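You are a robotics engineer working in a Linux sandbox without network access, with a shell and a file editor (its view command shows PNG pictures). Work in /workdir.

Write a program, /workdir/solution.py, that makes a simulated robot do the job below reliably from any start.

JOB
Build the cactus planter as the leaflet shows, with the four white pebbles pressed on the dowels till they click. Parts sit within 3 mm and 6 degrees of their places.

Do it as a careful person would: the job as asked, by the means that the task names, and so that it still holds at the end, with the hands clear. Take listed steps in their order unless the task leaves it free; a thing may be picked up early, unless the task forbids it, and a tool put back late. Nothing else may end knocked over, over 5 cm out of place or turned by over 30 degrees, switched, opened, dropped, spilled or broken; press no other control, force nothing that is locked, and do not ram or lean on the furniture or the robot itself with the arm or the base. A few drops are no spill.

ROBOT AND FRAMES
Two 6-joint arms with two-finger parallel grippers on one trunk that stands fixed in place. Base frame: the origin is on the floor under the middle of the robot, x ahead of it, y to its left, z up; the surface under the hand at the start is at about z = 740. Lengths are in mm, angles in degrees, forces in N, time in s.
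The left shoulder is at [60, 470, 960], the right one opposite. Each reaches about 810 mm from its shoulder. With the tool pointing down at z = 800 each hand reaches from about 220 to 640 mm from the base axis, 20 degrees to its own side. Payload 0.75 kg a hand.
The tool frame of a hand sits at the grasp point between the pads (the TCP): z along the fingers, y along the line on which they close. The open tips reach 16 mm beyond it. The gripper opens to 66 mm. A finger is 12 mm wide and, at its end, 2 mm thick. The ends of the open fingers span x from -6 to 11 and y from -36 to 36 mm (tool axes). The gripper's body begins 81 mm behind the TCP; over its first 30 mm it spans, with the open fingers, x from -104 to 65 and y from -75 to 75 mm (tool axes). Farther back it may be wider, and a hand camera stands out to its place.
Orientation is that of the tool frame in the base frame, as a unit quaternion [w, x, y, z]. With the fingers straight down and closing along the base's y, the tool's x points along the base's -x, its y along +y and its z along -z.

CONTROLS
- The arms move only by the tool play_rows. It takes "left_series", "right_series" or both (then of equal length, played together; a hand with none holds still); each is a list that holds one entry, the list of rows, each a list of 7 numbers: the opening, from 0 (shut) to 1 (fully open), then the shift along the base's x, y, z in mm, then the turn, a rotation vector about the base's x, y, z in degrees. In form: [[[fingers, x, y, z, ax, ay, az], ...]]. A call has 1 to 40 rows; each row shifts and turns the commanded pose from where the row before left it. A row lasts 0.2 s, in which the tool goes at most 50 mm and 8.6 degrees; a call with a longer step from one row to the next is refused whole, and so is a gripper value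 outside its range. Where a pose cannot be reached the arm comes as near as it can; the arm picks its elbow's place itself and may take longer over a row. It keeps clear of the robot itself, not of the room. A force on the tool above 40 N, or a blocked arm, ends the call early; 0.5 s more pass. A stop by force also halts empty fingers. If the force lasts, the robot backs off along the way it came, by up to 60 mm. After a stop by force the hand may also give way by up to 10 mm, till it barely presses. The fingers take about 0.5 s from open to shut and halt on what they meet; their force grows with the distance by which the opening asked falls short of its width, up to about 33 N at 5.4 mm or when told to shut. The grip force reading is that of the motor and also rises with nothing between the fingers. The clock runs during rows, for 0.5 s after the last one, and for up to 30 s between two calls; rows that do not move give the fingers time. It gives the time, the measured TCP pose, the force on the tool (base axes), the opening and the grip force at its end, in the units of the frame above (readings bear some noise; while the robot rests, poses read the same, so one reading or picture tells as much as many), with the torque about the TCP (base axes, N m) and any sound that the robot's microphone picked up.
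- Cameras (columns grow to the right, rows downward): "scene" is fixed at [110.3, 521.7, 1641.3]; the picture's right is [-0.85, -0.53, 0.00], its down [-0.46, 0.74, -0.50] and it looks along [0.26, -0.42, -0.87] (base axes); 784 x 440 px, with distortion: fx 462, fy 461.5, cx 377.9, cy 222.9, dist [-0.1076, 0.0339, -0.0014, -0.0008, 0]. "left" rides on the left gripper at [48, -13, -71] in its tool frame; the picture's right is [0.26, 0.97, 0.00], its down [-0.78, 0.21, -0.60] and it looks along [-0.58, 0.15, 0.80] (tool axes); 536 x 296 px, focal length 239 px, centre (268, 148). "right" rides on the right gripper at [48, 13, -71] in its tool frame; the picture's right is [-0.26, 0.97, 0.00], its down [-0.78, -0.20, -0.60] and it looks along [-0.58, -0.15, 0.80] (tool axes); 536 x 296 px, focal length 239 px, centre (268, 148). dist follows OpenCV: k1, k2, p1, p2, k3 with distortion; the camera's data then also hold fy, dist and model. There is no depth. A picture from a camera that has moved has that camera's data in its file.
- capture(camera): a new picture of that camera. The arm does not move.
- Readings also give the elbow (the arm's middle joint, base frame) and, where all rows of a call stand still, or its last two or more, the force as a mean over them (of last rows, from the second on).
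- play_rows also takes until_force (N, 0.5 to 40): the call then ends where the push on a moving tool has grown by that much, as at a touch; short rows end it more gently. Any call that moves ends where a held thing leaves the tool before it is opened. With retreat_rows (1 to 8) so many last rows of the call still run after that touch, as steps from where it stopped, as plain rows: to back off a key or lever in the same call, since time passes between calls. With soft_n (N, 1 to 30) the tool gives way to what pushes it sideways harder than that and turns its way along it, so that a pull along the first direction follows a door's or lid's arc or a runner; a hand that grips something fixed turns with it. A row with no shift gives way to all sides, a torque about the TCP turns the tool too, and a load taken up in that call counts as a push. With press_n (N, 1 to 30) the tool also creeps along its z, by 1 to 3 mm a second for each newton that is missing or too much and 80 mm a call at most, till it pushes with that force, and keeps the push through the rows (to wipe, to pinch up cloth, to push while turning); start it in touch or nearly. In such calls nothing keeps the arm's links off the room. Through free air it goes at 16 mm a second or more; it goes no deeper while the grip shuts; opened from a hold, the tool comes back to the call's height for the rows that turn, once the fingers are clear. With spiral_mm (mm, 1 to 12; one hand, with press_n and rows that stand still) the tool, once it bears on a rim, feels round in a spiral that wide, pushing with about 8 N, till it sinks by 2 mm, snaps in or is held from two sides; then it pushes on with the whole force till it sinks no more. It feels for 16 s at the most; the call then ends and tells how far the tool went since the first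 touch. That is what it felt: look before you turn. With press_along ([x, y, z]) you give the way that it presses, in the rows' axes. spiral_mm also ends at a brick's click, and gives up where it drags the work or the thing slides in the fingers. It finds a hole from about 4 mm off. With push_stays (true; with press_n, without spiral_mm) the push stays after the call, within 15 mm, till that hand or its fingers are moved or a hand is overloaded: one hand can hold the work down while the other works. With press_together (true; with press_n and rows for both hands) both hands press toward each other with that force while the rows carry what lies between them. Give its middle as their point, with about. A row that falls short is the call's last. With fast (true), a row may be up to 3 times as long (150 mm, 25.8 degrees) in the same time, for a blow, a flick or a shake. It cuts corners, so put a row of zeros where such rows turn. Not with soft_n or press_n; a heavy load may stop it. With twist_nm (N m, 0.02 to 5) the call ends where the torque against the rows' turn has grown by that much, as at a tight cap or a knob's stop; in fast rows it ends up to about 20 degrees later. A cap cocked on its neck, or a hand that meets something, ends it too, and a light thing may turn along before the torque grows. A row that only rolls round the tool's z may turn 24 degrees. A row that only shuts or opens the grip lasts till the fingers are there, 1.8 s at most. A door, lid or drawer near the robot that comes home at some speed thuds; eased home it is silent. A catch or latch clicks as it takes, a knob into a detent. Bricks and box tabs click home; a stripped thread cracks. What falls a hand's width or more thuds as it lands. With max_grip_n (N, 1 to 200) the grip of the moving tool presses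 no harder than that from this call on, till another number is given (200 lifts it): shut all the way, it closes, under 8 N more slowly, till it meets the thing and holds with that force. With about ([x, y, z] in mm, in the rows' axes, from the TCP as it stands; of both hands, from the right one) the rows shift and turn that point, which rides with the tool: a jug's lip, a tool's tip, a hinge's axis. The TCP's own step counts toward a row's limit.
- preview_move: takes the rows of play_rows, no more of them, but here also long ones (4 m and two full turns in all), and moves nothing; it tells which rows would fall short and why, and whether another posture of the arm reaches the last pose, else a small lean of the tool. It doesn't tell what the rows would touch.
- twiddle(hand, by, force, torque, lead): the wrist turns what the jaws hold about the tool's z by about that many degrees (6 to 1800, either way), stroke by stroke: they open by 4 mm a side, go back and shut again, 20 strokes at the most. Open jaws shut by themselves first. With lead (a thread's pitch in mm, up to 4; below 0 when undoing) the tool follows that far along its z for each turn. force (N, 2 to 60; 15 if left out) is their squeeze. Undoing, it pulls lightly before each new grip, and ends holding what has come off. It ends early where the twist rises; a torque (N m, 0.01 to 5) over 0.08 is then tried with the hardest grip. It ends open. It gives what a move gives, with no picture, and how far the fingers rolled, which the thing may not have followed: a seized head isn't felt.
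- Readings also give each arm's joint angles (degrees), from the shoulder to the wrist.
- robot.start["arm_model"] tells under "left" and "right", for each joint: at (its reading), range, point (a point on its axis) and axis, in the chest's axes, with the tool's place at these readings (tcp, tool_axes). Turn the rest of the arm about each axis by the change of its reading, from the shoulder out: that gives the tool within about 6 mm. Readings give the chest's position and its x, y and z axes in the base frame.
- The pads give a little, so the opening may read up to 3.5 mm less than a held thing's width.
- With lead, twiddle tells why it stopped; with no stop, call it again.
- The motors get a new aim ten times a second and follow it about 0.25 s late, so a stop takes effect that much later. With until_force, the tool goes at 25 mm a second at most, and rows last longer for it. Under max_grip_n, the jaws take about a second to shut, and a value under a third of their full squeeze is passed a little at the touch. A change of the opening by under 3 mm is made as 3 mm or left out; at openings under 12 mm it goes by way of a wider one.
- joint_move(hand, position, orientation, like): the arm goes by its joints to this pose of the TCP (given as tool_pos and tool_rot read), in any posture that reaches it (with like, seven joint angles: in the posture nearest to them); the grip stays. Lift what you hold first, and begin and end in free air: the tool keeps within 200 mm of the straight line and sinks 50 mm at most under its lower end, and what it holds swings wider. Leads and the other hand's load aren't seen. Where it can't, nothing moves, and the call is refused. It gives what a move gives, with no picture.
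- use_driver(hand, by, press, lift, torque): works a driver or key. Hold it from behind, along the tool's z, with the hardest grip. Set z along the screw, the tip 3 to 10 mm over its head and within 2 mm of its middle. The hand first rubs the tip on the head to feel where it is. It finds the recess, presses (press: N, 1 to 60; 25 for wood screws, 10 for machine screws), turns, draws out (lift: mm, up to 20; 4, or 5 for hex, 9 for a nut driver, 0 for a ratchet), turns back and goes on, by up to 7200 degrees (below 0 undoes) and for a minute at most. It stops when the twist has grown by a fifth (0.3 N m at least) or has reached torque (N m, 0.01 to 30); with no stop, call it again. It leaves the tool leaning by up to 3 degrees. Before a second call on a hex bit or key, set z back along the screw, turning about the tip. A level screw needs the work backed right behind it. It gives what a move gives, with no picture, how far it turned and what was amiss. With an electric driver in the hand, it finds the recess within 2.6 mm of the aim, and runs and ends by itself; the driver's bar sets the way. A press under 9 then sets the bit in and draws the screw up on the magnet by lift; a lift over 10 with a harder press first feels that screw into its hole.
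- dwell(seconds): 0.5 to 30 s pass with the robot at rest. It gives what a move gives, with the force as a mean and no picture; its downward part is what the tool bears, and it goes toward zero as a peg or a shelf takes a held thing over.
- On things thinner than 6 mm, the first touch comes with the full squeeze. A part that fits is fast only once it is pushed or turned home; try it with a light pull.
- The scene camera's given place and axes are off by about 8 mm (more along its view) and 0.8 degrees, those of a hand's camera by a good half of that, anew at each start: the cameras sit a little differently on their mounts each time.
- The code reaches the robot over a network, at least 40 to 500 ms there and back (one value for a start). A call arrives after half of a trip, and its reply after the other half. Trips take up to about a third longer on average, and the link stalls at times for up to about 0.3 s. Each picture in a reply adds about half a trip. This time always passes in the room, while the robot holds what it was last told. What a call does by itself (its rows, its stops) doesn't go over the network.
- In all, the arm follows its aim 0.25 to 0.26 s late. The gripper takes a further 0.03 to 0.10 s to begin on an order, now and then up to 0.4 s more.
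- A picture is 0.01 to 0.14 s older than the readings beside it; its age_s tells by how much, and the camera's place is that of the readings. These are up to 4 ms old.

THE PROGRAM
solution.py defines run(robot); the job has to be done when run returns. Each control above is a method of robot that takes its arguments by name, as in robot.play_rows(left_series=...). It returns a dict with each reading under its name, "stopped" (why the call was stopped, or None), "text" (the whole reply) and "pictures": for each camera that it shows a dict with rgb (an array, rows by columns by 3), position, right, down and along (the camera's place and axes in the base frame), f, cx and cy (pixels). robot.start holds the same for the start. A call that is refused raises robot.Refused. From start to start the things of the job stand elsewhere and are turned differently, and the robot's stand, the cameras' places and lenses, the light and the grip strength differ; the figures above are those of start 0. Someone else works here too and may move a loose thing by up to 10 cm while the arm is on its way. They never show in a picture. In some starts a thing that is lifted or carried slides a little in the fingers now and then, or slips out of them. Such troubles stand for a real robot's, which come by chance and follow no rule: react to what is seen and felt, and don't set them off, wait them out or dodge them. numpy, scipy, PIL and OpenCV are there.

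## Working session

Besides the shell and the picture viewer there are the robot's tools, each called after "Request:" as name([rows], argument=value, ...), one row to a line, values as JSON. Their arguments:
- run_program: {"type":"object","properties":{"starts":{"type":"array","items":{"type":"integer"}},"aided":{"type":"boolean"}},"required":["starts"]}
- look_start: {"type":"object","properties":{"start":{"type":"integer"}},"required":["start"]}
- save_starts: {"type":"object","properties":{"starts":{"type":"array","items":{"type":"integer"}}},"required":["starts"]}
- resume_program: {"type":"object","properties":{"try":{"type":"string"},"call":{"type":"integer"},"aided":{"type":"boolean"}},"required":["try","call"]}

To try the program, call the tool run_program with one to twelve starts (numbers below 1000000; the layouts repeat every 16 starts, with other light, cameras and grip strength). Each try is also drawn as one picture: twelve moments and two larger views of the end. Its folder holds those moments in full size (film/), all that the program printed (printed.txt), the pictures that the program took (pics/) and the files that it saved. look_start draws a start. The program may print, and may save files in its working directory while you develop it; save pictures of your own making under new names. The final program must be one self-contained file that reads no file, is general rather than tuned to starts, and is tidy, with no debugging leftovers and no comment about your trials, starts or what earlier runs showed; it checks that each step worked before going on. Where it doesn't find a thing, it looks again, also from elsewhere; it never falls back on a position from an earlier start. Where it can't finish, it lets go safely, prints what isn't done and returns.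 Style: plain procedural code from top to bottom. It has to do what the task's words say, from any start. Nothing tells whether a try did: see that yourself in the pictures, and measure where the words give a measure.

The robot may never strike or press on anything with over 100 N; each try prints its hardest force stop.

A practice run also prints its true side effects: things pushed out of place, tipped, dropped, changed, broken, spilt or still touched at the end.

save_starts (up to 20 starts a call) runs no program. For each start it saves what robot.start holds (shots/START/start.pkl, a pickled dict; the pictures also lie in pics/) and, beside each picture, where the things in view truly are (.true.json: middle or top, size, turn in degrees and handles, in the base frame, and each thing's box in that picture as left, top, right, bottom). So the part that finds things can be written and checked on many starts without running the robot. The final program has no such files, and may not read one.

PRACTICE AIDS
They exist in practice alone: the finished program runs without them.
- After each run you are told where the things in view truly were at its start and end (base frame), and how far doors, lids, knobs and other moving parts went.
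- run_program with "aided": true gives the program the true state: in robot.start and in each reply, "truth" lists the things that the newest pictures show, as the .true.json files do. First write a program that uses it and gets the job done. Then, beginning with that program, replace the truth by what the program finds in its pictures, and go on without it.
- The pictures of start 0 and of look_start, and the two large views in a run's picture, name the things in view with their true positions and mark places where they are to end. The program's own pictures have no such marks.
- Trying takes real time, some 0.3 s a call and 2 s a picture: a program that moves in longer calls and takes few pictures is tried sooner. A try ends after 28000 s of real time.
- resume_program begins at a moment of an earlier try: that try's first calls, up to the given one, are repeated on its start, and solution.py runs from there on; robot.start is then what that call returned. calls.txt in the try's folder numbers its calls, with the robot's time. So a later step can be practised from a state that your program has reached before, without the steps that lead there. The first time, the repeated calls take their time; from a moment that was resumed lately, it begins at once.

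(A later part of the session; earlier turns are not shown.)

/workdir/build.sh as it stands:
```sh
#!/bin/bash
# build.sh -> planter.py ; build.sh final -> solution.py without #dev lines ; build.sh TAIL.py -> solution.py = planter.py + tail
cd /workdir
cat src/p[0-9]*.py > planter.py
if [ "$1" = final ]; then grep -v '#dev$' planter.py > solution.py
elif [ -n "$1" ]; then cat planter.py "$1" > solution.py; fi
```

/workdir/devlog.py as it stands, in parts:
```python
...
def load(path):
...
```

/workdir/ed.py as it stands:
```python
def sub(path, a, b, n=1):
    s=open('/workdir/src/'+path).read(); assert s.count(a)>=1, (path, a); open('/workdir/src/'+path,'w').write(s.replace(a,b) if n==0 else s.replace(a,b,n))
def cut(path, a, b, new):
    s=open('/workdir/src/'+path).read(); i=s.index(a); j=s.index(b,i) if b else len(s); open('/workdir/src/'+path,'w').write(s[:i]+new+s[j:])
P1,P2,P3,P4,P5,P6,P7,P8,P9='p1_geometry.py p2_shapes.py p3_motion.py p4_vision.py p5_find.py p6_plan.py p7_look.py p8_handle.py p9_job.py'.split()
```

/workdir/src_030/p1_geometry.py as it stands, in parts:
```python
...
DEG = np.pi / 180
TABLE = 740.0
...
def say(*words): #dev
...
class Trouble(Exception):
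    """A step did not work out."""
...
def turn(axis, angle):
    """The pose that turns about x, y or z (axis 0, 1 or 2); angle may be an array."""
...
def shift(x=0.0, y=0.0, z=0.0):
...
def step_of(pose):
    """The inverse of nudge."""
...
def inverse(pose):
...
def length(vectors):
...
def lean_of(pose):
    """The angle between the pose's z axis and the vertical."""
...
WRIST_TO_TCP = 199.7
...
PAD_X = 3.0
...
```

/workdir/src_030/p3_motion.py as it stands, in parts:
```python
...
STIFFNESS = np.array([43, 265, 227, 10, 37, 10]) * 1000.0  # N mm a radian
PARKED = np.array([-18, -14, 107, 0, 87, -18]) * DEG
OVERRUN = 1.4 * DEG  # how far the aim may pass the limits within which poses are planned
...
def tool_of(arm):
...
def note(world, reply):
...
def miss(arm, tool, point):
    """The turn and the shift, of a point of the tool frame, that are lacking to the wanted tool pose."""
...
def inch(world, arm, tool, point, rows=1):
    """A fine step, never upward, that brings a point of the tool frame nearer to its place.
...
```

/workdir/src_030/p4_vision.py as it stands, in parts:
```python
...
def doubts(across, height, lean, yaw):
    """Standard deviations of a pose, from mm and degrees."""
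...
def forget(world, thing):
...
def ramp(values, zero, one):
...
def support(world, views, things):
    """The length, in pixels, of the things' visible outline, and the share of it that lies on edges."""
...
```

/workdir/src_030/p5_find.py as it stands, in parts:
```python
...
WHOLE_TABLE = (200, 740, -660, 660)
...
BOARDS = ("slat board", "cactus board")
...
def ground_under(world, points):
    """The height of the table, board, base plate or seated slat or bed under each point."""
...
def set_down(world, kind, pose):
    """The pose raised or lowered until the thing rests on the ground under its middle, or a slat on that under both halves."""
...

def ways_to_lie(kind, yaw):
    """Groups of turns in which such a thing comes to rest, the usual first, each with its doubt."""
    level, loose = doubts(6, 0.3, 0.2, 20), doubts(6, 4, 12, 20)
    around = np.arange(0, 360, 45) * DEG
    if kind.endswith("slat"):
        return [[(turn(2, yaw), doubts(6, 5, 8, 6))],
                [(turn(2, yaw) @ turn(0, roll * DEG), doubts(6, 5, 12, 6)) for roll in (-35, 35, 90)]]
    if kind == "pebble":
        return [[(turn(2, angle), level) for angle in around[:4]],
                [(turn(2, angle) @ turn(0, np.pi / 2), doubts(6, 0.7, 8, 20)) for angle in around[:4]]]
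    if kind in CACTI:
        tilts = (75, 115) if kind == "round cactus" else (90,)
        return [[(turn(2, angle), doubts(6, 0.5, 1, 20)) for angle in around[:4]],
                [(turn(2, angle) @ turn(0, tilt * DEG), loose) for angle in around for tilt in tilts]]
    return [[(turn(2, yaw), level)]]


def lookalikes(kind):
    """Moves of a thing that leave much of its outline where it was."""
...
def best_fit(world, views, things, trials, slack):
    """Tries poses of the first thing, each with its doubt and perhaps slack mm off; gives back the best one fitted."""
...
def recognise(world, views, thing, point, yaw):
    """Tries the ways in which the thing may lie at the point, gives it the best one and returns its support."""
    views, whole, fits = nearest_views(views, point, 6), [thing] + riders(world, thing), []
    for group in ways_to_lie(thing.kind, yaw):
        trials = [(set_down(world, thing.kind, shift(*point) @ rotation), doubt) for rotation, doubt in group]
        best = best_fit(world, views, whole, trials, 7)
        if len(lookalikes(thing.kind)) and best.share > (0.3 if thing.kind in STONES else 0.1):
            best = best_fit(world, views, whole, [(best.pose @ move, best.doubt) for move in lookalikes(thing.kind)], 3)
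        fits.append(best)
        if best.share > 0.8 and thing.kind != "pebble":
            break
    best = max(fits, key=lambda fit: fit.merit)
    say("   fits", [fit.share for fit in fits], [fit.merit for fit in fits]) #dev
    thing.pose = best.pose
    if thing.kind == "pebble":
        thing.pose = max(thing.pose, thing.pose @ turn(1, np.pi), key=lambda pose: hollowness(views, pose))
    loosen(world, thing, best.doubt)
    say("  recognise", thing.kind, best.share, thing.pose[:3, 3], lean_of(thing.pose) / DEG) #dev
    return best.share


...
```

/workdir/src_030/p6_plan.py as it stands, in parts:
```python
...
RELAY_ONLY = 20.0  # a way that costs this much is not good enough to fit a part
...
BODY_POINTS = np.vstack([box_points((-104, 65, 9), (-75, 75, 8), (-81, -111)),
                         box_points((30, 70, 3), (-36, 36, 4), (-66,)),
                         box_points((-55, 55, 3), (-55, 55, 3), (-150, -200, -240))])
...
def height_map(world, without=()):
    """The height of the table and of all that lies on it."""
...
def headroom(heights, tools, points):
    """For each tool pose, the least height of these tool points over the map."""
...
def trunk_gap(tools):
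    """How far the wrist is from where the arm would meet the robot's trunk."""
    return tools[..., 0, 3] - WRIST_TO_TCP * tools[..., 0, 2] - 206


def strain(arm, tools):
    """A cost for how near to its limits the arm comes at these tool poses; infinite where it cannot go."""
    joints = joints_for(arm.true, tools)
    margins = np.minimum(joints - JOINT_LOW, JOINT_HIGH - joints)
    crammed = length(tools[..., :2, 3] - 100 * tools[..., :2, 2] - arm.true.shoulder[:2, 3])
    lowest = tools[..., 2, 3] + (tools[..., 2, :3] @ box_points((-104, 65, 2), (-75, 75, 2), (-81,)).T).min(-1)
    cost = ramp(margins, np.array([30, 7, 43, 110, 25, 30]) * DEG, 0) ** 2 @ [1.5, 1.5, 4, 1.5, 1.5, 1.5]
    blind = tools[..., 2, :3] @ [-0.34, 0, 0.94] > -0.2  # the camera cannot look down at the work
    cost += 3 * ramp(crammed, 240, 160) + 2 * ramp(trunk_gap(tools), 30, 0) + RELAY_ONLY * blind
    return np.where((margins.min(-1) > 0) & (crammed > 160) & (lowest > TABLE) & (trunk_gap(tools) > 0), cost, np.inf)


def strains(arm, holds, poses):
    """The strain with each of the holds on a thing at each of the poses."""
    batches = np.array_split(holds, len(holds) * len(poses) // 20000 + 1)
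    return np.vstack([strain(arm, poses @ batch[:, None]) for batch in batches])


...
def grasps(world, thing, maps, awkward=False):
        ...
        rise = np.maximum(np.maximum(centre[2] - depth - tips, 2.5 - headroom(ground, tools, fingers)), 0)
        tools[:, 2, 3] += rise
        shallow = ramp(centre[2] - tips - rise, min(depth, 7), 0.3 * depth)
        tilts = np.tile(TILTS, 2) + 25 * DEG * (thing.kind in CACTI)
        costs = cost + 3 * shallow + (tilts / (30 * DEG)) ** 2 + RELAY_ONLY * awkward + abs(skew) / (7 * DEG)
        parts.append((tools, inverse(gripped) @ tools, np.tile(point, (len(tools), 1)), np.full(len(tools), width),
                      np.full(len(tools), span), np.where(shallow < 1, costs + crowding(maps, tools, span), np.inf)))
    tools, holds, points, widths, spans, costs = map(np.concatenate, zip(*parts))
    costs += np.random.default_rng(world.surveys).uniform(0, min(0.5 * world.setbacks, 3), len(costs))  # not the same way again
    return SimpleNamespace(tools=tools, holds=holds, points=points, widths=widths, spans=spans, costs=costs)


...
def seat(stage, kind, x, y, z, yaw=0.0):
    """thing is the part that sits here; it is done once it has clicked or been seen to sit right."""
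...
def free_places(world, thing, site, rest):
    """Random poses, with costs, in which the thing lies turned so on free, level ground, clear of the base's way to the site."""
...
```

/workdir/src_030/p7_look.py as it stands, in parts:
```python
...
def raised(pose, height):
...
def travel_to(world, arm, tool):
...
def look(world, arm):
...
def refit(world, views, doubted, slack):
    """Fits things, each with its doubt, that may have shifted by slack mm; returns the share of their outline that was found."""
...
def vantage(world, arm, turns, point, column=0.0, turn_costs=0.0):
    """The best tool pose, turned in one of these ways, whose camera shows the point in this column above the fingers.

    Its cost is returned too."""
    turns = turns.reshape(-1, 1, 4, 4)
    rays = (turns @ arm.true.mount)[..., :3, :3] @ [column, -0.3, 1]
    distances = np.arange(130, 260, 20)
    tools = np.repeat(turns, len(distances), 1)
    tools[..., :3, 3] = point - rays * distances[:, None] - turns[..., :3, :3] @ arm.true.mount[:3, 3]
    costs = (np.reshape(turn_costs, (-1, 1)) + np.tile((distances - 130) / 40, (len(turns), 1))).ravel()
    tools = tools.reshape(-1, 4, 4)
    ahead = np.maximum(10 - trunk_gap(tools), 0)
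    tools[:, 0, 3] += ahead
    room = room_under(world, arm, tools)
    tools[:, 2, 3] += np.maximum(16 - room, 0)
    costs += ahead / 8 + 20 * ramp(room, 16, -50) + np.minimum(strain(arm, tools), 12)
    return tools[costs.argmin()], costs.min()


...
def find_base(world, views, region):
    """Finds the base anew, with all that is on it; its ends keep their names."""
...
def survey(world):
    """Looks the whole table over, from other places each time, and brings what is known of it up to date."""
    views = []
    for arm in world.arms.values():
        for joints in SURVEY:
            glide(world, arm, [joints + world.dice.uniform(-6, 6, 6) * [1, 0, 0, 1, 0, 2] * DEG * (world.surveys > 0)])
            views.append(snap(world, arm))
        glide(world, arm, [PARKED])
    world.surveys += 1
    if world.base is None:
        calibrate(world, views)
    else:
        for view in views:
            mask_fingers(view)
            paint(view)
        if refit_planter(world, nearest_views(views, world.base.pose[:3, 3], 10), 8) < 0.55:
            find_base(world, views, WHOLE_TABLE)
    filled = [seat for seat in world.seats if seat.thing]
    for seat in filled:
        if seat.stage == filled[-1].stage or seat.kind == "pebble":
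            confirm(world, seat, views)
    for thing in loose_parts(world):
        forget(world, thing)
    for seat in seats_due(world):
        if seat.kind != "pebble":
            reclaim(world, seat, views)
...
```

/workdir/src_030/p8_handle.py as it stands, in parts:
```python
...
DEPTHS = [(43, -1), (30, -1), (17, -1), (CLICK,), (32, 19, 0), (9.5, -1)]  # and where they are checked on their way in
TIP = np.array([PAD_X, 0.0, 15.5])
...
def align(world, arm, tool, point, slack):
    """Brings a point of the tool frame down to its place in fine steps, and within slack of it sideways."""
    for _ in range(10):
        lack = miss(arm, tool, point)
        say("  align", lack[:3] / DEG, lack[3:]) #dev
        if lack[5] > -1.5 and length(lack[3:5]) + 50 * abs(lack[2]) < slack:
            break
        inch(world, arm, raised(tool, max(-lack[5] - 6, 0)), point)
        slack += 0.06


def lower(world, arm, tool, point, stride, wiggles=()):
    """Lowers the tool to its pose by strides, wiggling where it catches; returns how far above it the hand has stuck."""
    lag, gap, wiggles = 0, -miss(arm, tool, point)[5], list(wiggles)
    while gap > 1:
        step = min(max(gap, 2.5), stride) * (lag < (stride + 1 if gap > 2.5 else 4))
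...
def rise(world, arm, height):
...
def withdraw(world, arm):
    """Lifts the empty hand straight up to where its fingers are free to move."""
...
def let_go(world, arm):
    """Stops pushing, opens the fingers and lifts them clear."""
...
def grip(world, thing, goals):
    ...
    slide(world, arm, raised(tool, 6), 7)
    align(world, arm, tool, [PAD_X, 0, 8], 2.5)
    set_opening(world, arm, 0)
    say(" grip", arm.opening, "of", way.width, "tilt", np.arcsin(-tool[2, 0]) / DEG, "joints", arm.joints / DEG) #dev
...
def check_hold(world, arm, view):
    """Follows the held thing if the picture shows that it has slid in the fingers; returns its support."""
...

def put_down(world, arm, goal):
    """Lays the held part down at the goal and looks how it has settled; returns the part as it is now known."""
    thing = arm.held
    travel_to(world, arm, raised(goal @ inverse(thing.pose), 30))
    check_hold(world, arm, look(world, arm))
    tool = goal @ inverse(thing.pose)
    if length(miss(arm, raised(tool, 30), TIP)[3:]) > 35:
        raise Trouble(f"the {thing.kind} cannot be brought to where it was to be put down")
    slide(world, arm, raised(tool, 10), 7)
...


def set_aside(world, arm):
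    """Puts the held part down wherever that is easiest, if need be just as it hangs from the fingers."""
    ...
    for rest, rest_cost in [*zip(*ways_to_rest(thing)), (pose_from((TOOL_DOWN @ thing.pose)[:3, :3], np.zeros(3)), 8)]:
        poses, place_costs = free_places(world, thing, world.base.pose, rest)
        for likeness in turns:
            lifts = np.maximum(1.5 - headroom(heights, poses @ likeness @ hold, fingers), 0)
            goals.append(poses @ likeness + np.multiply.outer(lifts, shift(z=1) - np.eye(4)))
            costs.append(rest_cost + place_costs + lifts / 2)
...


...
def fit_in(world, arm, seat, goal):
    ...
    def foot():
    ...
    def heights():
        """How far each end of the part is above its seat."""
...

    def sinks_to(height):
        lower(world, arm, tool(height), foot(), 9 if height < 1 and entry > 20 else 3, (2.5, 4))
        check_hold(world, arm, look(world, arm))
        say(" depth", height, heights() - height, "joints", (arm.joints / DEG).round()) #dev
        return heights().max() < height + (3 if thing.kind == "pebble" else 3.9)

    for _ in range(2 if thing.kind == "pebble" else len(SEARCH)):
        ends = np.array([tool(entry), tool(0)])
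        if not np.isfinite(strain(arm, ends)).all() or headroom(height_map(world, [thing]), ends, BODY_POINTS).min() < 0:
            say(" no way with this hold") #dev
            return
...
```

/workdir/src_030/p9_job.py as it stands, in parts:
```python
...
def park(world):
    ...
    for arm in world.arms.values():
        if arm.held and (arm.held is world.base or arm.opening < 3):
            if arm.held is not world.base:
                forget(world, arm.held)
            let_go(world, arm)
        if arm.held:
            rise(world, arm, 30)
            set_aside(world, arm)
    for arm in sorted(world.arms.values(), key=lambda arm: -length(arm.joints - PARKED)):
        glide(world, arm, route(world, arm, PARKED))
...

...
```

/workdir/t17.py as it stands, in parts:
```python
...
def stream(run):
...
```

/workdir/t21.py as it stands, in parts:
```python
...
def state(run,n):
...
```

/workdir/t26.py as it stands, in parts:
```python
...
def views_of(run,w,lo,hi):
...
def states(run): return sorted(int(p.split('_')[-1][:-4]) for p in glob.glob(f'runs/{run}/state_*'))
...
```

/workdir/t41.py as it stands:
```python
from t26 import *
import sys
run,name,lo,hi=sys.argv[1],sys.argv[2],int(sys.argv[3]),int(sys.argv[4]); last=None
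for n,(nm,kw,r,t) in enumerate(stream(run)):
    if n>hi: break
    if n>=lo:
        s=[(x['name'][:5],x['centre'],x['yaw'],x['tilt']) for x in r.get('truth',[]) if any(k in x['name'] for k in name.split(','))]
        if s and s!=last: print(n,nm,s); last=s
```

```bash
cd /workdir; cat > e50.py <<'E'
from ed import *
# 1 slat depth
sub(P8,'''        lower(world, arm, tool(height), foot(), 9 if height < 1 and entry > 20 else 3, (2.5, 4))
        check_hold(world, arm, look(world, arm))
        say(" depth", height, heights() - height, "joints", (arm.joints / DEG).round()) #dev
        return heights().max() < height + (3 if thing.kind == "pebble" else 3.9)
''','''        """Lowers the part to this height and tells whether it got there; a slat that is on both dowels drops home by itself."""
        last = height == DEPTHS[seat.stage][-1]
        stuck = lower(world, arm, tool(height), foot(), 9 if last and entry > 20 else 3, (2.5, 4)) > 1
        check_hold(world, arm, look(world, arm))
        say(" depth", height, heights() - height, "stuck", stuck, "joints", (arm.joints / DEG).round()) #dev
        if thing.kind.endswith("slat"):
            return heights().max() < height + (8 if last else 1.5 if stuck else 3.9)
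        return heights().max() < height + (3 if thing.kind == "pebble" else 3.9)
''')
# 2 park
sub(P9,'''        if arm.held and (arm.held is world.base or arm.opening < 3):
            if arm.held is not world.base:
                forget(world, arm.held)
            let_go(world, arm)
        if arm.held:
            rise(world, arm, 30)
            set_aside(world, arm)
''','''        if arm.held and arm.held is not world.base and arm.opening < 3:
            forget(world, arm.held)
            arm.held = None
        if arm.held and arm.held is not world.base:
            rise(world, arm, 30)
            set_aside(world, arm)
        elif arm.order == 0:
            let_go(world, arm)
''')
# 3 boards, align
sub(P7,'''            find_base(world, views, WHOLE_TABLE)
''','''            find_base(world, views, WHOLE_TABLE)
        for board in [thing for thing in world.things if thing.kind in BOARDS]:
            say("  board", list(support(world, views, [board]))) #dev
            if support(world, views, [board])[1] < 0.55:
                refit(world, views, [(board, doubts(20, 0.05, 0.02, 10))], 30)
''')
sub(P8,'''    """Brings a point of the tool frame down to its place in fine steps, and within slack of it sideways."""
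    for _ in range(10):
        lack = miss(arm, tool, point)
        say("  align", lack[:3] / DEG, lack[3:]) #dev
        if lack[5] > -1.5 and length(lack[3:5]) + 50 * abs(lack[2]) < slack:
            break
        inch(world, arm, raised(tool, max(-lack[5] - 6, 0)), point)
        slack += 0.06
''','''    """Brings a point of the tool frame down to its place in fine steps, and within slack of it sideways.

    It stops where the hand meets something, and returns how far above its place it is."""
    lag, lack = 0, miss(arm, tool, point)
    for _ in range(10):
        say("  align", lack[:3] / DEG, lack[3:]) #dev
        if lag > 9 or lack[5] > -1.5 and length(lack[3:5]) + 50 * abs(lack[2]) < slack:
            break
        inch(world, arm, raised(tool, max(-lack[5] - 6, 0)), point)
        before, lack = lack, miss(arm, tool, point)
        lag = max(lag + np.clip(-before[5], 0, 6) - 1.5 * max(lack[5] - before[5], 0), 0)
        slack += 0.06
    return -lack[5]
''')
sub(P8,'''    align(world, arm, tool, [PAD_X, 0, 8], 2.5)
    set_opening''','''    if align(world, arm, tool, [PAD_X, 0, 8], 2.5) > 4:
        withdraw(world, arm)
        raise Trouble(f"the fingers met something on their way to the {thing.kind}")
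    set_opening''')
# 4 wall
sub(P3,'PARKED = np.array([-18, -14, 107, 0, 87, -18])','PARKED = np.array([-8, -14, 107, 0, 87, -8])')
sub(P7,'world.dice.uniform(-6, 6, 6) * [1, 0, 0, 1, 0, 2] * DEG','world.dice.uniform([0, 0, 0, -6, 0, -12], [8, 0, 0, 6, 0, 12]) * DEG')
sub(P6,'''    crammed = length(tools[..., :2, 3] - 100 * tools[..., :2, 2] - arm.true.shoulder[:2, 3])
''','''    body = tools[..., :2, 3] - 100 * tools[..., :2, 2]
    crammed = length(body - arm.true.shoulder[:2, 3])
''')
sub(P6,'''    cost += 3 * ramp(crammed, 240, 160) + 2 * ramp(trunk_gap(tools), 30, 0) + RELAY_ONLY * blind
''','''    cost += 3 * ramp(crammed, 240, 160) + 2 * ramp(trunk_gap(tools), 30, 0) + RELAY_ONLY * blind
    cost += 6 * ramp(abs(body[..., 1]), 500, 560)  # a wall may stand beside the table
''')
sub(P6,'''    costs += np.random.default_rng(world.surveys).uniform(0, min(0.5 * world.setbacks, 3), len(costs))  # not the same way again
    return SimpleNamespace(tools=tools, holds=holds, points=points, widths=widths, spans=spans, costs=costs)
''','''    return SimpleNamespace(tools=tools, holds=holds, points=points, widths=widths, spans=spans, costs=varied(world, costs))
''')
sub(P6,'''def strains(arm''','''def varied(world, costs):
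    """Costs that change with each setback, so that what has gone wrong is not tried in the same way again."""
    return costs + np.random.default_rng(world.setbacks).uniform(0, min(0.5 * world.setbacks, 3), len(costs))


def strains(arm''')
sub(P7,'''    costs += ahead / 8 + 20 * ramp(room, 16, -50) + np.minimum(strain(arm, tools), 12)
''','''    costs = varied(world, costs + ahead / 8 + 20 * ramp(room, 16, -50) + np.minimum(strain(arm, tools), 12))
''')
# 5 put_down after a slide
sub(P8,'''def put_down(world, arm, goal):
    """Lays the held part down at the goal and looks how it has settled; returns the part as it is now known."""
    thing = arm.held
    travel_to(world, arm, raised(goal @ inverse(thing.pose), 30))
    check_hold(world, arm, look(world, arm))
    tool = goal @ inverse(thing.pose)
    if length(miss(arm, raised(tool, 30), TIP)[3:]) > 35:
''','''def feasible(world, arm, tools):
    """Whether the arm reaches these tool poses, with the body of its hand clear."""
    return np.isfinite(strain(arm, tools)).all() and headroom(height_map(world, [arm.held]), tools, BODY_POINTS).min() > 0


def put_down(world, arm, goal):
    """Lays the held part down at the goal and looks how it has settled; returns the part as it is now known."""
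    thing = arm.held
    travel_to(world, arm, raised(goal @ inverse(thing.pose), 30))
    check_hold(world, arm, look(world, arm))
    tool = goal @ inverse(thing.pose)
    if length(miss(arm, raised(tool, 30), TIP)[3:]) > 35:
''')
sub(P8,'''        ends = np.array([tool(entry), tool(0)])
        if not np.isfinite(strain(arm, ends)).all() or headroom(height_map(world, [thing]), ends, BODY_POINTS).min() < 0:
''','''        if not feasible(world, arm, np.array([tool(entry), tool(0)])):
''')
sub(P8,'''        poses, place_costs = free_places(world, thing, world.base.pose, rest)
        for likeness in turns:
''','''        poses, place_costs = free_places(world, thing, world.base.pose, rest)
        place_costs += 2 * ramp(length(poses[:, :2, 3] - world.base.pose[:2, 3]), 260, 160)
        for likeness in turns:
''')
# 6 trunk
sub(P6,'''    """How far the wrist is from where the arm would meet the robot's trunk."""
    return tools[..., 0, 3] - WRIST_TO_TCP * tools[..., 0, 2] - 206
''','''    """How far the wrist, or the gripper's motor if it is low, is from where the arm would meet the robot's trunk."""
    wrist, motor = tools @ [0, 0, -WRIST_TO_TCP, 1], tools @ [-104, 0, -100, 1]
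    return np.minimum(wrist[..., 0] - 206, motor[..., 0] - 196 + 3 * np.maximum(motor[..., 2] - 850, 0))
''')
E
python e50.py; ./build.sh; grep -n "TROUBLE\|move part\|SLID\|rake" runs/030_start136/dev.txt | cut -c1-170; ls runs/030_start136 runs/030_start129 | tr '\n' ' '
```

```text
58:move part short slat
78:move part pebble
149:  SLID long slat 1 0.65 0.98 [ 0.03 -1.46 -0.05] [ 0.69 -0.05  0.37]
185:  SLID long slat 1 0.63 0.92 [-0.01 -1.45 -0.22] [0.32 0.06 0.71]
203:  SLID short slat 1 0.66 1.0 [0.07 4.75 0.03] [1.12 0.07 2.39]
206:  SLID short slat 1 0.88 0.99 [ 0.15  1.82 -0.1 ] [ 0.39 -0.02  1.1 ]
223:  SLID short slat 1 0.62 0.89 [-0.03 -2.61  0.03] [-0.17  0.06 -0.69]
260:  SLID short slat 1 0.8 0.94 [-0.09 -1.28 -0.34] [0.09 0.   0.58]
277:  SLID long slat 1 0.48 0.95 [-0.04 -1.09 -0.14] [1.41 0.03 3.29]
303:  SLID long slat 1 0.88 0.96 [-0.03 -1.61  0.12] [-1.    0.07 -0.35]
319:TROUBLE 382 the left arm stopped: the held thing left the tool
390:  SLID long slat 1 0.57 0.95 [-0.01 -1.21 -0.49] [-0.59  0.15  0.82]
408:  SLID pebble 1 0.67 0.86 [-0.01  0.87  0.38] [ 0.38  0.31 -2.64]
410:  SLID pebble 1 0.6 1.0 [ 0.07  1.4  -0.92] [-0.18 -0.18  2.14]
429:  SLID pebble 1 0.5 0.95 [-0.24 18.85 -0.13] [-0.92 -0.21  0.37]
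487:TROUBLE 592 a pebble did not stay in its seat
544:move part pebble
554:  SLID pebble 44 0.6 0.89 [ -0.67 -30.6   -3.06] [0.41 0.8  0.37]
556:TROUBLE 675 the right arm stopped: stopped in row 18 (right hand): the force on the tool passed its limit at 42 N (the readings are from after the stop); the commande
623:move part pebble
624:rake pebble -2.47 right [ 414.34 -236.65  767.06] [ 384.84 -287.75  767.06] [ 0.36 -0.3  -0.88]
633:move part pebble
651:move part pebble
667:move part pebble
747:  SLID pebble 1 0.44 0.92 [-0.03  2.7  -0.43] [-1.58  0.16  0.85]
901:  SLID bed 1 0.89 0.95 [ 0.52  0.41 -0.11] [ 0.15 -0.14 -0.62]
996:  SLID bed 1 0.86 0.98 [ 0.01 -0.47  0.01] [-0.2  -0.04 -0.3 ]
1037:  SLID tall cactus 44 0.77 0.99 [-1.55 -1.42  0.11] [ 1.09  0.16 -1.73]
runs/030_start129: calls.txt dev.txt film film.png log.pkl opts.json pics printed.txt solution.py state_1046.pkl state_1110.pkl state_1174.pkl state_154.pkl state_194.pkl state_291.pkl state_348.pkl state_387.pkl state_509.pkl state_589.pkl state_653.pkl state_720.pkl state_787.pkl state_851.pkl state_918.pkl state_982.pkl  runs/030_start136: calls.txt dev.txt film film.png log.pkl opts.json pics printed.txt solution.py state_1010.pkl state_1025.pkl state_1191.pkl state_1234.pkl state_1277.pkl state_1320.pkl state_1326.pkl state_1332.pkl state_1356.pkl state_1362.pkl state_1387.pkl state_1412.pkl state_1443.pkl state_173.pkl state_214.pkl state_251.pkl state_289.pkl state_328.pkl state_369.pkl state_447.pkl state_482.pkl state_531.pkl state_545.pkl state_654.pkl state_759.pkl state_900.pkl state_916.pkl state_953.pkl state_969.pkl 
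```

```bash
cd /workdir; cat t21.py | head -40; cat seg.sh tr.sh
```

```text
from dev import *
import planter; planter.say=lambda *a:0
def state(run,n):
    w=pickle.load(open(f'runs/{run}/state_{n}.pkl','rb')); w.setbacks=getattr(w,'setbacks',0); return w
if __name__=='__main__':
  B=stated_build('right')
  print([int(min(trunk_gap(tool_at(B,q+d*np.eye(6)[0]*DEG)) for d in(-6,6))) for q in SURVEY], trunk_gap(tool_at(B,PARKED)))
  for run,n in (('026_start79',192),('026_start74',293),('026_start75',325)):
    w=state(run,n)
    t0=time.process_time()
    t,s=next_pair(w,[s for s in w.seats if s.stage==1 and not s.thing]); t1=time.process_time()
    for k in range(3):
        d=best_way(w,t,*goals_at(t.kind,[w.base.pose@s.pose])); print(run,t.pose[:3,3].round(),'direct %.1f'%d.cost)
        if d.cost<20: break
        way=best_way(w,t,*stopovers(w,t,w.base.pose,[s])); print('  relay %.1f'%way.cost,way.arm.hand,way.point,'span %.0f'%way.span,'tilt %.0f'%(np.arcsin(-way.tool[2,0])/DEG),'q',(joints_for(way.arm.true,way.tool)/DEG).round(),way.goal[:3,3].round(),'cpu %.1f %.1f'%(t1-t0,time.process_time()-t1))
        t.pose=way.goal
#!/bin/bash
# seg.sh RUN FROMCALL TOCALL [exclude regex]: dev log between calls
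awk -v a=$2 -v b=$3 '{ if ($1=="fit") n=$2; else if ($1==">") n=$3; else if ($2=="state") n=$3; else if ($1=="TROUBLE"||$1=="survey") n=$2; if (n>=a && n<=b) print }' /workdir/runs/$1/dev.txt | grep -v -E "${4:-  lower|  align }" | sed -e 's/  */ /g' -e 's/\[ /[/g' -e 's/ \]/]/g' | cut -c1-150
python t41.py "$@" | python3 -c "
import sys,re
for l in sys.stdin: print(re.sub(r'\.0|\'| \(','',l.strip())[:230].replace('play_rows','').replace(', ',' '))"
```

```bash
cd /workdir; sed -n '400,490p;535,557p' runs/030_start136/dev.txt | sed -e 's/  */ /g' -e 's/\[ /[/g' | cut -c1-150 | grep -v "^ align\|^ fits"
```

```text
 fit 492 pebble [154.49 0.77] [-0. 0. 0.03 0.09 0.26 -0.01] [0.77 0.76]
 fit 494 pebble [198.69 0.95] [-0. 0. 0.1 -0.07 0.09 -0.01] [0.95 0.95]
 grip 22.8 of 24.25 tilt 21.0 joints [28.52 58.81 54.41 -4.35 45.24 20. ]
 fit 499 pebble [147.7 0.61] [0.24 -0.25 -0.85 0.85 0.16 0.09] [0.61 0.61]
 > gripped 499 pebble true-mine [-0.2 1. 0.4] z 750.0 tilt 1 /1 dyaw 0 
 SLID pebble 1 0.67 0.86 [-0.01 0.87 0.38] [0.38 0.31 -2.64]
 hold pebble 147.7 0.86
 SLID pebble 1 0.6 1.0 [0.07 1.4 -0.92] [-0.18 -0.18 2.14]
 hold pebble 135.92 1.0
 fit 505 base [199.29 0.85] [0. -0.01 0.14 0.87 -0.18 0.04] [0.73 0.73]
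 hold pebble 148.28 1.0
 > aligned 511 pebble true-mine [1.7 1.6 -0.5] z 821.0 tilt 3 /0 dyaw -0 
 lower [-0.02 -0.13 -0.06] [-0.44 -0.41 -11.04] lag 0.74
 lower [0.27 -0.66 0.18] [1.34 0.63 -7.48] lag 0
 lower [0.33 -0.46 -0.03] [0.95 -0.25 -7.09] lag 2.41
 lower [-0.03 -0.14 -0.08] [-0.19 -1.63 -6.84] lag 5.03
 wiggle 6.84 [-0.19 -1.63 -6.84]
 lower [0.06 -0.04 -0.23] [0.72 -2.31 -3.05] lag 0
 lower [0.3 -0.06 0.13] [0.66 -2.23 -3.12] lag 3.0
 lower [0.08 0.06 0.12] [0.27 -2.73 -3.08] lag 5.95
 wiggle 3.08 [0.27 -2.73 -3.08]
 lower [0.24 0.03 0.14] [0.15 -2.67 -2.21] lag 4.64
 SLID pebble 1 0.5 0.95 [-0.24 18.85 -0.13] [-0.92 -0.21 0.37]
 hold pebble 148.28 0.95
 depth 2.0 [2.14 2.14] joints [56. 50. 61. 8. 45. -12.]
 fit 524 base [0. 0.] [-0. -0. -0.98 -1.68 0.84 0. ] [0.61 0.64]
 > SEATED 524 pebble true-mine [-0.8 2.3 4. ] z 812.0 tilt 17 /0 dyaw -3 
 there pebble 139.39 0.46
 fit 531 base [669.06 0.82] [-0.01 -0. 0.42 1.03 -0.3 0.01] [0.71 0.71]
 there? close pebble 437.91 0.75
=== state 531 t 999.2
 fit 534 base [43.89 1. ] [0. -0. 0.12 -0.41 1.58 0.01] [0.75 0.64]
 lower [-0.02 -0.07 0.04] [-0.56 0.65 -12.2 ] lag 1.82
 lower [0.09 -0.04 0.05] [-1.35 1.5 -10.8 ] lag 2.71
 lower [-0.02 -0.07 -0.21] [-1.15 1.48 -10.69] lag 5.56
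 touch [-1.15 1.48 -2.69] tilt 0.0
 push [-0.2 0.82 1.43] [1.2 -1. 9.8]
HEARD snap
 push [-0.28 0.87 2.54] [2.8 -3. 17.9]
 > PRESSED 545 pebble true-mine [1.2 -0.2 -0.6] z 807.0 tilt 0 /0 dyaw -5 
=== state 545 t 1021.2
 recognise pebble 0.76 [377.61 -508.72 749.69] 0.01
take pebble right cost 0.72
 fit 555 pebble [143.73 1. ] [0. 0. 0.3 -0.22 -0.74 -0. ] [1. 1.]
 fit 557 pebble [164.22 1. ] [0. -0. 0.05 -0.06 0.05 0. ] [1. 1.]
 grip 22.6 of 24.25 tilt -7.0 joints [-5.09 24.13 122.98 -2.76 37.32 -28.74]
 fit 561 pebble [135.32 0.93] [0.02 -0.09 -0.57 -0.55 -0.42 -0.12] [0.92 0.93]
 > gripped 561 pebble true-mine [-2.2 2.1 1.4] z 751.0 tilt 0 /0 dyaw -1 
 hold pebble 135.32 0.77
 hold pebble 135.32 0.9
 fit 567 base [496.84 0.91] [-0.01 0.02 -0.07 0.51 -1.54 0.08] [0.76 0.75]
 hold pebble 135.34 0.92
 > aligned 573 pebble true-mine [-1.2 1.3 1.6] z 824.0 tilt 0 /0 dyaw -1 
 lower [0.77 -0.66 -0.1 ] [1.08 1.56 -5.83] lag 0
 lower [0.54 -0.24 0.16] [-0.36 0.75 -6.25] lag 3.0
 lower [0.53 -0.41 0.15] [-0.4 0.66 -6.23] lag 5.98
 wiggle 6.23 [-0.4 0.66 -6.23]
 lower [0.29 -0.31 0.14] [-0.99 -0.35 -4.71] lag 3.7
 lower [0.24 -0.06 0.06] [-1.26 -0.89 -4.43] lag 6.27
 wiggle 4.43 [-1.26 -0.89 -4.43]
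 lower [-0.27 -0.2 -0.06] [-1.5 -2.09 -1.26] lag 1.52
 lower [-0.02 -0.12 -0.2 ] [-1.45 -2. -1.19] lag 3.91
 lower [0.14 -0.13 -0.2 ] [-1.37 -1.74 -1.2 ] lag 6.41
 hold pebble 135.34 0.84
 depth 2.0 [1.19 1.19] joints [40. 51. 54. 7. 68. 139.]
 fit 586 base [144.88 0.88] [-0. 0.01 0.19 1.51 -0.6 -0.11] [0.64 0.64]
 > SEATED 586 pebble true-mine [-2. 2.8 5.3] z 812.0 tilt 30 /0 dyaw 1 
 there pebble 140.71 0.18
 fit 592 base [275.18 0.87] [-0.01 -0.02 0.16 -0.26 0.55 -0.01] [0.64 0.63]
 there? close pebble 446.12 0.38
TROUBLE 592 a pebble did not stay in its seat
 fit 654 base [1612.71 0.86] [-0. -0.01 0.02 0.01 0.62 -0.05] [0.71 0.71]
 there pebble 498.09 0.94
 recognise pebble 0.43 [714.75 -110.1 752.36] 93.17
 recognise pebble 0.4 [579.69 565.61 752.02] 90.25
 recognise pebble 0.55 [728.27 -247.71 750.02] 0.01
survey 654 emptied [] missing []
=== state 654 t 1232.6
 recognise pebble 0.81 [492.53 -72.04 809.49] 79.95
move part pebble
take pebble right cost 5.64
 fit 663 pebble [150.44 0.51] [-0.77 -0.18 -0.2 -0.33 0.6 -0.55] [0.51 0.49]
 fit 665 pebble [196.54 0.66] [0.49 -0.1 -0.87 0.1 -0.06 0.16] [0.66 0.66]
 grip 24.1 of 24.36 tilt 21.0 joints [41.53 42.54 73.83 5.18 41.23 -6.18]
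 fit 669 pebble [148.93 0.69] [-0.12 -0.19 -0.17 0.29 0.15 -0.15] [0.67 0.69]
 > gripped 669 pebble true-mine [-0.3 -1.3 2.6] z 812.0 tilt 30 /80 dyaw -1 
 hold pebble 148.93 0.73
 SLID pebble 44 0.6 0.89 [-0.67 -30.6 -3.06] [0.41 0.8 0.37]
 hold pebble 148.93 0.89
TROUBLE 675 the right arm stopped: stopped in row 18 (right hand): the force on the tool passed its limit at 42 N (the readings are from after the sto
 hold pebble 159.89 0.84
```

```bash
cd /workdir; grep -h -A4 "SEATED.*pebble" runs/02[6-9]_*/dev.txt runs/030_*/dev.txt | grep "SEATED" | awk '{for(i=1;i<=NF;i++) if($i=="tilt") t=$(i+1); if($i=="z") z=$(i+1); print t}' | sort -n | uniq -c | tr '\n' ';'; echo; grep -A5 "SEATED.*pebble.*tilt [1-9][0-9]" runs/02[6-9]_*/dev.txt runs/030_*/dev.txt | grep -v " fit \|lower\|align" | cut -c6-150 | sed -e 's/  */ /g'; grep -c wiggle runs/030_*/dev.txt | cut -d: -f2 | tr '\n' ' '
```

```text
    161 0;      3 5;      2 13;      2 16;      1 17;      2 19;      1 21;      1 29;      1 30;
026_start72/dev.txt: > SEATED 1047 pebble true-mine [ 1.4 -1.3 11.6] z 819.0 tilt 16 /3 dyaw 3 
026_start72/dev.txt- there pebble 184.03 0.18
026_start72/dev.txt- there? close pebble 423.36 0.65
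026_start72/dev.txt-=== state 1054 t 1927.8

026_start80/dev.txt: > SEATED 468 pebble true-mine [-2.1 1.1 5.4] z 812.0 tilt 19 /0 dyaw -3 
026_start80/dev.txt- there pebble 128.83 0.69
026_start80/dev.txt-=== state 468 t 898.2

027_start83/dev.txt: > SEATED 544 pebble true-mine [0.9 1.2 3.4] z 811.0 tilt 13 /0 dyaw -1 
027_start83/dev.txt- there pebble 158.76 0.52
027_start83/dev.txt- there? close pebble 437.51 0.64
027_start83/dev.txt-=== state 550 t 991.5

029_start106/dev.txt: > SEATED 687 pebble true-mine [1. 0.5 4.5] z 811.0 tilt 13 /0 dyaw 6 
029_start106/dev.txt- there pebble 149.41 0.92
029_start106/dev.txt-=== state 687 t 1321.1

029_start111/dev.txt: > SEATED 535 pebble true-mine [0.4 3.1 4.1] z 812.0 tilt 16 /0 dyaw 2 
029_start111/dev.txt- there pebble 134.31 0.53
029_start111/dev.txt- there? close pebble 455.81 0.8
029_start111/dev.txt-=== state 541 t 1042.7

029_start111/dev.txt: > SEATED 596 pebble true-mine [0.9 3.4 5. ] z 812.0 tilt 29 /0 dyaw 2 
029_start111/dev.txt- there pebble 144.23 0.22
029_start111/dev.txt- there? close pebble 434.5 0.57
029_start111/dev.txt-=== state 602 t 1169.2

030_start135/dev.txt: > SEATED 719 pebble true-mine [ 0.1 -3.2 5. ] z 812.0 tilt 21 /0 dyaw 2 
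030_start135/dev.txt- there pebble 165.5 0.2
030_start135/dev.txt- there? close pebble 439.2 0.68
030_start135/dev.txt-=== state 725 t 1468.2

030_start136/dev.txt: > SEATED 524 pebble true-mine [-0.8 2.3 4. ] z 812.0 tilt 17 /0 dyaw -3 
030_start136/dev.txt- there pebble 139.39 0.46
030_start136/dev.txt- there? close pebble 437.91 0.75
030_start136/dev.txt-=== state 531 t 999.2

030_start136/dev.txt: > SEATED 586 pebble true-mine [-2. 2.8 5.3] z 812.0 tilt 30 /0 dyaw 1 
030_start136/dev.txt- there pebble 140.71 0.18
030_start136/dev.txt- there? close pebble 446.12 0.38
030_start136/dev.txt-TROUBLE 592 a pebble did not stay in its seat

030_start139/dev.txt: > SEATED 563 pebble true-mine [-2.2 1.3 5.5] z 812.0 tilt 19 /0 dyaw 2 
030_start139/dev.txt- there pebble 142.2 0.89
030_start139/dev.txt-=== state 563 t 991.6
12 11 1 8 12 6 3 22 19 5 8 3 
```

```bash
cd /workdir; for f in $(grep -l "SEATED.*pebble.*tilt [1-9][0-9]" runs/02[6-9]_*/dev.txt runs/030_*/dev.txt); do awk -v f=${f:5:13} '/SEATED.*pebble.*tilt [1-9][0-9]/{p=1; print f, $0; next} p&&/PRESSED|TROUBLE|touch|HEARD/{print "    ",$0} /^take/{p=0}' $f; done | sed -e 's/  */ /g' -e 's/true-mine//' | cut -c1-120
```

```text
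026_start72/d > SEATED 1047 pebble  [ 1.4 -1.3 11.6] z 819.0 tilt 16 /3 dyaw 3 
 touch [-0.26 2.12 2.27] tilt 0.0
 HEARD snap
 > PRESSED 1070 pebble  [-1.8 -4.4 6.5] z 814.0 tilt 5 /4 dyaw -5 
026_start80/d > SEATED 468 pebble  [-2.1 1.1 5.4] z 812.0 tilt 19 /0 dyaw -3 
 touch [-1.84 -1.3 -3.99] tilt 7.0
 HEARD snap
 > PRESSED 479 pebble  [1.1 0.6 0.5] z 807.0 tilt 0 /0 dyaw -3 
027_start83/d > SEATED 544 pebble  [0.9 1.2 3.4] z 811.0 tilt 13 /0 dyaw -1 
 touch [-0.99 1.46 -1.1 ] tilt 0.0
 HEARD snap
 > PRESSED 564 pebble  [ 0.7 -0.8 -0.4] z 807.0 tilt 0 /0 dyaw -85 
029_start106/ > SEATED 687 pebble  [1. 0.5 4.5] z 811.0 tilt 13 /0 dyaw 6 
 touch [-1.2 -0.43 0.92] tilt 0.0
 HEARD snap
 > PRESSED 700 pebble  [ 0.2 -0.3 0.5] z 807.0 tilt 0 /0 dyaw 11 
029_start111/ > SEATED 535 pebble  [0.4 3.1 4.1] z 812.0 tilt 16 /0 dyaw 2 
 touch [-0.43 1.55 -3.09] tilt -14.0
 HEARD snap
 > PRESSED 555 pebble  [-1.2 0.3 -0.3] z 807.0 tilt 0 /0 dyaw -3 
029_start111/ > SEATED 596 pebble  [0.9 3.4 5. ] z 812.0 tilt 29 /0 dyaw 2 
 touch [-0.26 -0.95 -5.41] tilt 0.0
 > PRESSED 617 pebble  [1.5 3.4 5.3] z 812.0 tilt 33 /0 dyaw -2 
 touch [-0.85 -1.86 -5.29] tilt 0.0
 > PRESSED 628 pebble  [2.5 3.4 5.3] z 812.0 tilt 35 /0 dyaw -3 
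 touch [-0.71 -0.79 -5.49] tilt 0.0
 > PRESSED 639 pebble  [2.5 3.4 5.3] z 812.0 tilt 37 /0 dyaw -5 
 TROUBLE 639 a pebble did not click
030_start135/ > SEATED 719 pebble  [ 0.1 -3.2 5. ] z 812.0 tilt 21 /0 dyaw 2 
 touch [-2.05 -0.24 -4.23] tilt 0.0
 > PRESSED 740 pebble  [ 0.8 -1.3 5.4] z 812.0 tilt 19 /0 dyaw -77 
 touch [-0.71 0.93 1.1 ] tilt 0.0
 HEARD snap
 > PRESSED 752 pebble  [-0.6 0.5 0.4] z 807.0 tilt 0 /0 dyaw -79 
030_start136/ > SEATED 524 pebble  [-0.8 2.3 4. ] z 812.0 tilt 17 /0 dyaw -3 
 touch [-1.15 1.48 -2.69] tilt 0.0
 HEARD snap
 > PRESSED 545 pebble  [ 1.2 -0.2 -0.6] z 807.0 tilt 0 /0 dyaw -5 
030_start136/ > SEATED 586 pebble  [-2. 2.8 5.3] z 812.0 tilt 30 /0 dyaw 1 
 TROUBLE 592 a pebble did not stay in its seat
030_start139/ > SEATED 563 pebble  [-2.2 1.3 5.5] z 812.0 tilt 19 /0 dyaw 2 
 touch [-0.61 -0.5 -4.59] tilt 0.0
 HEARD snap
 > PRESSED 577 pebble  [ 0.2 -0.8 0.8] z 807.0 tilt 0 /0 dyaw 5 
```

```bash
cd /workdir; cat > t50.py <<'E'
from t26 import *
run='030_start136'; w=state(run,654)
V=views_of(run,w,655,661)
peb=[t for t in w.things if t.kind=='pebble' and t.pose[2,3]>790 and t.holder is None][0]
p=peb.pose[:3,3].copy(); print(p,[v.n for v in V])
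around=np.arange(0,360,45)*DEG
for name,group in (('level',ways_to_lie('pebble',0)[0]),('lying',ways_to_lie('pebble',0)[1]),('30',[(turn(2,a)@turn(0,30*DEG),doubts(6,3,8,20)) for a in around])):
    tr=[(set_down(w,'pebble',shift(*p)@r),d) for r,d in group]
    b=best_fit(w,V,[peb],tr,7); b=best_fit(w,V,[peb],[(b.pose@m,b.doubt) for m in lookalikes('pebble')],3)
    print(name,'%.2f %.0f'%(b.share,b.merit),b.pose[:3,3].round(1),'lean %.0f'%(lean_of(b.pose)/DEG))
for n,(name,kw,r,t) in enumerate(stream(run)):
    if n>677: break
    if n>=672 and 'left_tool_pos' in r:
        note(w,r); a=w.arms['right']; T=tool_of(a)
        print(n,name,T[:3,3].round(),T[:3,2].round(2),T[:3,0].round(2),'head %.0f'%headroom(height_map(w,[peb]),T[None],BODY_POINTS)[0],'strain %.1f'%strain(a,T[None])[0],(a.joints/DEG).round(),r['right_ft_force'])
E
python t50.py
```

```text
[491.79 -72.25 811.66] [656, 658, 660]
level 0.51 46 [494.4 -70.9 806.5] lean 0
lying 0.81 185 [492.5 -72.  809.5] lean 80
30 0.94 251 [491.1 -72.5 812.1] lean 32
672 play_rows [ 394. -383.  793.] [-0.22  0.65 -0.72] [-0.25  0.68  0.69] head 39 strain 0.0 [ -7.  31. 114.  47.  64.  34.] [-0.6, -1.0, 1.3]
674 play_rows [ 401. -388.  794.] [-0.28  0.86 -0.42] [-0.11  0.4   0.91] head -8 strain inf [-14.  44. 105.  55.  82.  28.] [-0.5, 0.4, 5.3]
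675 joint_move [ 403. -388.  794.] [-0.28  0.86 -0.42] [-0.12  0.4   0.91] head -7 strain inf [-14.  44. 105.  55.  82.  28.] [-1.4, 0.3, -2.2]
676 play_rows [ 407. -388.  829.] [-0.28  0.86 -0.43] [-0.13  0.41  0.9 ] head 30 strain 0.0 [-14.  38. 106.  54.  84.  31.] [1.3, -0.9, -4.1]
677 play_rows [ 391. -278.  796.] [-0.01  0.   -1.  ] [-1.   -0.06  0.01] head 73 strain 0.0 [ 29.  23. 113.   3.  43.  26.] [-1.9, -2.1, 1.0]
```

```bash
cd /workdir; cat > e51.py <<'E'
from ed import *
cut(P8,'def feasible(','def put_down','''def body_clear(world, arm, tools):
    return headroom(height_map(world, [arm.held]), tools, BODY_POINTS).min() > 0


''')
sub(P8,'''    if length(miss(arm, raised(tool, 30), TIP)[3:]) > 35:
''','''    if length(miss(arm, raised(tool, 30), TIP)[3:]) > 35 or not body_clear(world, arm, tool[None]):
''')
sub(P8,'''        if not feasible(world, arm, np.array([tool(entry), tool(0)])):
''','''        ends = np.array([tool(entry), tool(0)])
        if not np.isfinite(strain(arm, ends)).all() or not body_clear(world, arm, ends):
''')
sub(P5,'''def ways_to_lie(kind, yaw):
    """Groups of turns in which such a thing comes to rest, the usual first, each with its doubt."""''','''def ways_to_lie(kind, yaw, on_planter):
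    """Groups of turns in which such a thing comes to rest, the usual first, each with its doubt."""''')
sub(P5,'''        return [[(turn(2, angle), level) for angle in around[:4]],
                [(turn(2, angle) @ turn(0, np.pi / 2), doubts(6, 0.7, 8, 20)) for angle in around[:4]]]
''','''        cocked = [(turn(2, angle) @ turn(0, 30 * DEG), doubts(6, 3, 8, 20)) for angle in around]
        return [[(turn(2, angle), level) for angle in around[:4]],
                [(turn(2, angle) @ turn(0, np.pi / 2), doubts(6, 0.7, 8, 20)) for angle in around[:4]]] + [cocked] * on_planter
''')
sub(P5,'for group in ways_to_lie(thing.kind, yaw):','for group in ways_to_lie(thing.kind, yaw, bool(ground_under(world, point)[0] > TABLE + 50)):')
E
python e51.py; ./build.sh; cat > t51.py <<'E'
from t26 import *
run='030_start129'
S=[(n,name) for n,(name,kw,r,t) in enumerate(stream(run))]
import re
sv=[int(l.split()[1]) for l in open(f'runs/{run}/dev.txt') if l.startswith('survey')]; print(sv)
for n in sv[1:6]:
    w=state(run,max(s for s in states(run) if s<=n+3)); V=views_of(run,w,n-62,n)
    for b in [t for t in w.things if t.kind in BOARDS]:
        s0=support(w,V,[b]); p0=b.pose.copy()
        t0=time.process_time(); sh=refit(w,V,[(b,doubts(20,.05,.02,10))],30)
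        print(n,len(V),b.kind,np.round(s0,2),'->%.2f'%sh,(step_of(inverse(p0)@b.pose)/([DEG]*3+[1]*3)).round(1),'%.1fs'%(time.process_time()-t0))
E
python t51.py
```

```text
[67, 509, 589, 653, 720, 787, 851, 918, 982, 1046, 1110, 1174, 1238]
509 29 slat board [6132.1     0.04] ->0.84 [  0.   -0.  -17.4 -86.1  -6.6   0. ] 1.2s
509 29 cactus board [7100.17    0.83] ->0.84 [-0.  -0.  -0.  -0.1 -0.  -0. ] 1.0s
589 28 slat board [5391.92    0.04] ->0.40 [ -0.   -0.  -17.5  -8.7 -30.5  -0. ] 1.1s
589 28 cactus board [6949.68    0.84] ->0.84 [-0.  -0.   0.   0.2  0.1 -0. ] 1.0s
653 28 slat board [6186.46    0.04] ->0.40 [ 0. -0.  0.  0.  0.  0.] 1.0s
653 28 cactus board [6376.81    0.86] ->0.86 [-0.  -0.  -0.   0.2  0.1 -0. ] 0.9s
720 28 slat board [5305.76    0.04] ->0.42 [ -0.   -0.  -17.5 -27.2 -24.6  -0. ] 1.0s
720 28 cactus board [7122.29    0.85] ->0.85 [-0.  -0.  -0.   0.2  0.2 -0. ] 1.0s
787 28 slat board [6467.18    0.04] ->0.82 [ -0.   -0.  -17.5 -85.3  -6.4   0. ] 1.1s
787 28 cactus board [7538.71    0.83] ->0.84 [-0.  -0.  -0.  -0.1 -0.  -0. ] 1.0s
```

```bash
cd /workdir; cat > t52.py <<'E'
from t26 import *
import sys
for run in sorted(os.path.basename(p) for p in glob.glob('runs/029_*')+glob.glob('runs/030_*')):
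    last={}
    for n,(name,kw,r,t) in enumerate(stream(run)):
        for o in r.get('truth') or []:
            if 'board' in o['name'] or 'tray' in o['name'] or 'mat' in o['name']:
                p=np.array((o.get('middle') or o.get('top')),float)
                if o['name'] in last and length(p-last[o['name']])>5: print(run,n,o['name'],last[o['name']],'->',p)
                last[o['name']]=p
    print(run,list(last)) if run.endswith('129') else 0
E
timeout 500 python t52.py 2>&1 | tail -20
```

```text
Traceback (most recent call last):
  File "/workdir/t52.py", line 9, in <module>
    if o['name'] in last and length(p-last[o['name']])>5: print(run,n,o['name'],last[o['name']],'->',p)
                             ~~~~~~^^^^^^^^^^^^^^^^^^^
  File "/workdir/planter.py", line 79, in length
    return np.linalg.norm(vectors, axis=-1)
           ~~~~~~~~~~~~~~^^^^^^^^^^^^^^^^^^
numpy.exceptions.AxisError: axis -1 is out of bounds for array of dimension 0
```

```bash
cd /workdir; cat t41.py | head -20; python - <<'E'
import json,glob
print(json.dumps(json.load(open(glob.glob('/workdir/shots/1/**/*scene.true.json',recursive=True)[0])))[:900])
E
```

```text
from t26 import *
import sys
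run,name,lo,hi=sys.argv[1],sys.argv[2],int(sys.argv[3]),int(sys.argv[4]); last=None
for n,(nm,kw,r,t) in enumerate(stream(run)):
    if n>hi: break
    if n>=lo:
        s=[(x['name'][:5],x['centre'],x['yaw'],x['tilt']) for x in r.get('truth',[]) if any(k in x['name'] for k in name.split(','))]
        if s and s!=last: print(n,nm,s); last=s
{"time_s": 0.0, "things": [{"name": "planter base", "centre": [514.0, -107.0, 774.0], "size": [196.0, 106.0, 67.0], "yaw": -88.0, "tilt": 0, "foot_top_z": [740.0, 807.0], "box": [372, 192, 451, 278]}, {"name": "long slat", "centre": [325.0, -146.0, 746.0], "size": [190.0, 22.0, 13.0], "yaw": -82.0, "tilt": 0, "foot_top_z": [740.0, 753.0], "box": [307, 237, 348, 305]}, {"name": "long slat", "centre": [460.0, 113.0, 754.0], "size": [190.0, 22.0, 13.0], "yaw": 0.0, "tilt": 0, "foot_top_z": [748.0, 761.0], "box": [321, 176, 398, 196]}, {"name": "long slat", "centre": [460.0, 217.0, 754.0], "size": [190.0, 22.0, 13.0], "yaw": 0.0, "tilt": 0, "foot_top_z": [748.0, 761.0], "box": [315, 156, 387, 174]}, {"name": "long slat", "centre": [505.0, 280.0, 754.0], "size": [190.0, 22.0, 13.0], "yaw": -16.0, "tilt": 0, "foot_top_z": [748.0, 761.0], "box": [327, 147, 396, 155]}, {"name": "short slat", "ce
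```

```bash
cd /workdir; python - <<'E'
import json,glob
print([t['name'] for t in json.load(open(glob.glob('/workdir/shots/1/**/*scene.true.json',recursive=True)[0]))['things']])
E
sed -i "s/o.get('middle') or o.get('top')/o['centre']/" t52.py;  timeout 500 python t52.py 2>&1 | tail -20
```

```text
['planter base', 'long slat', 'long slat', 'long slat', 'long slat', 'short slat', 'short slat', 'gravel bed', 'round pebble cactus', 'tall pebble cactus', 'flat pebble cactus', 'pebble finial', 'pebble finial', 'pebble finial', 'pebble finial', 'slat board']
030_start129 428 slat board [460. 165. 744.] -> [453. 250. 744.]
030_start129 ['slat board', 'cactus board']
```

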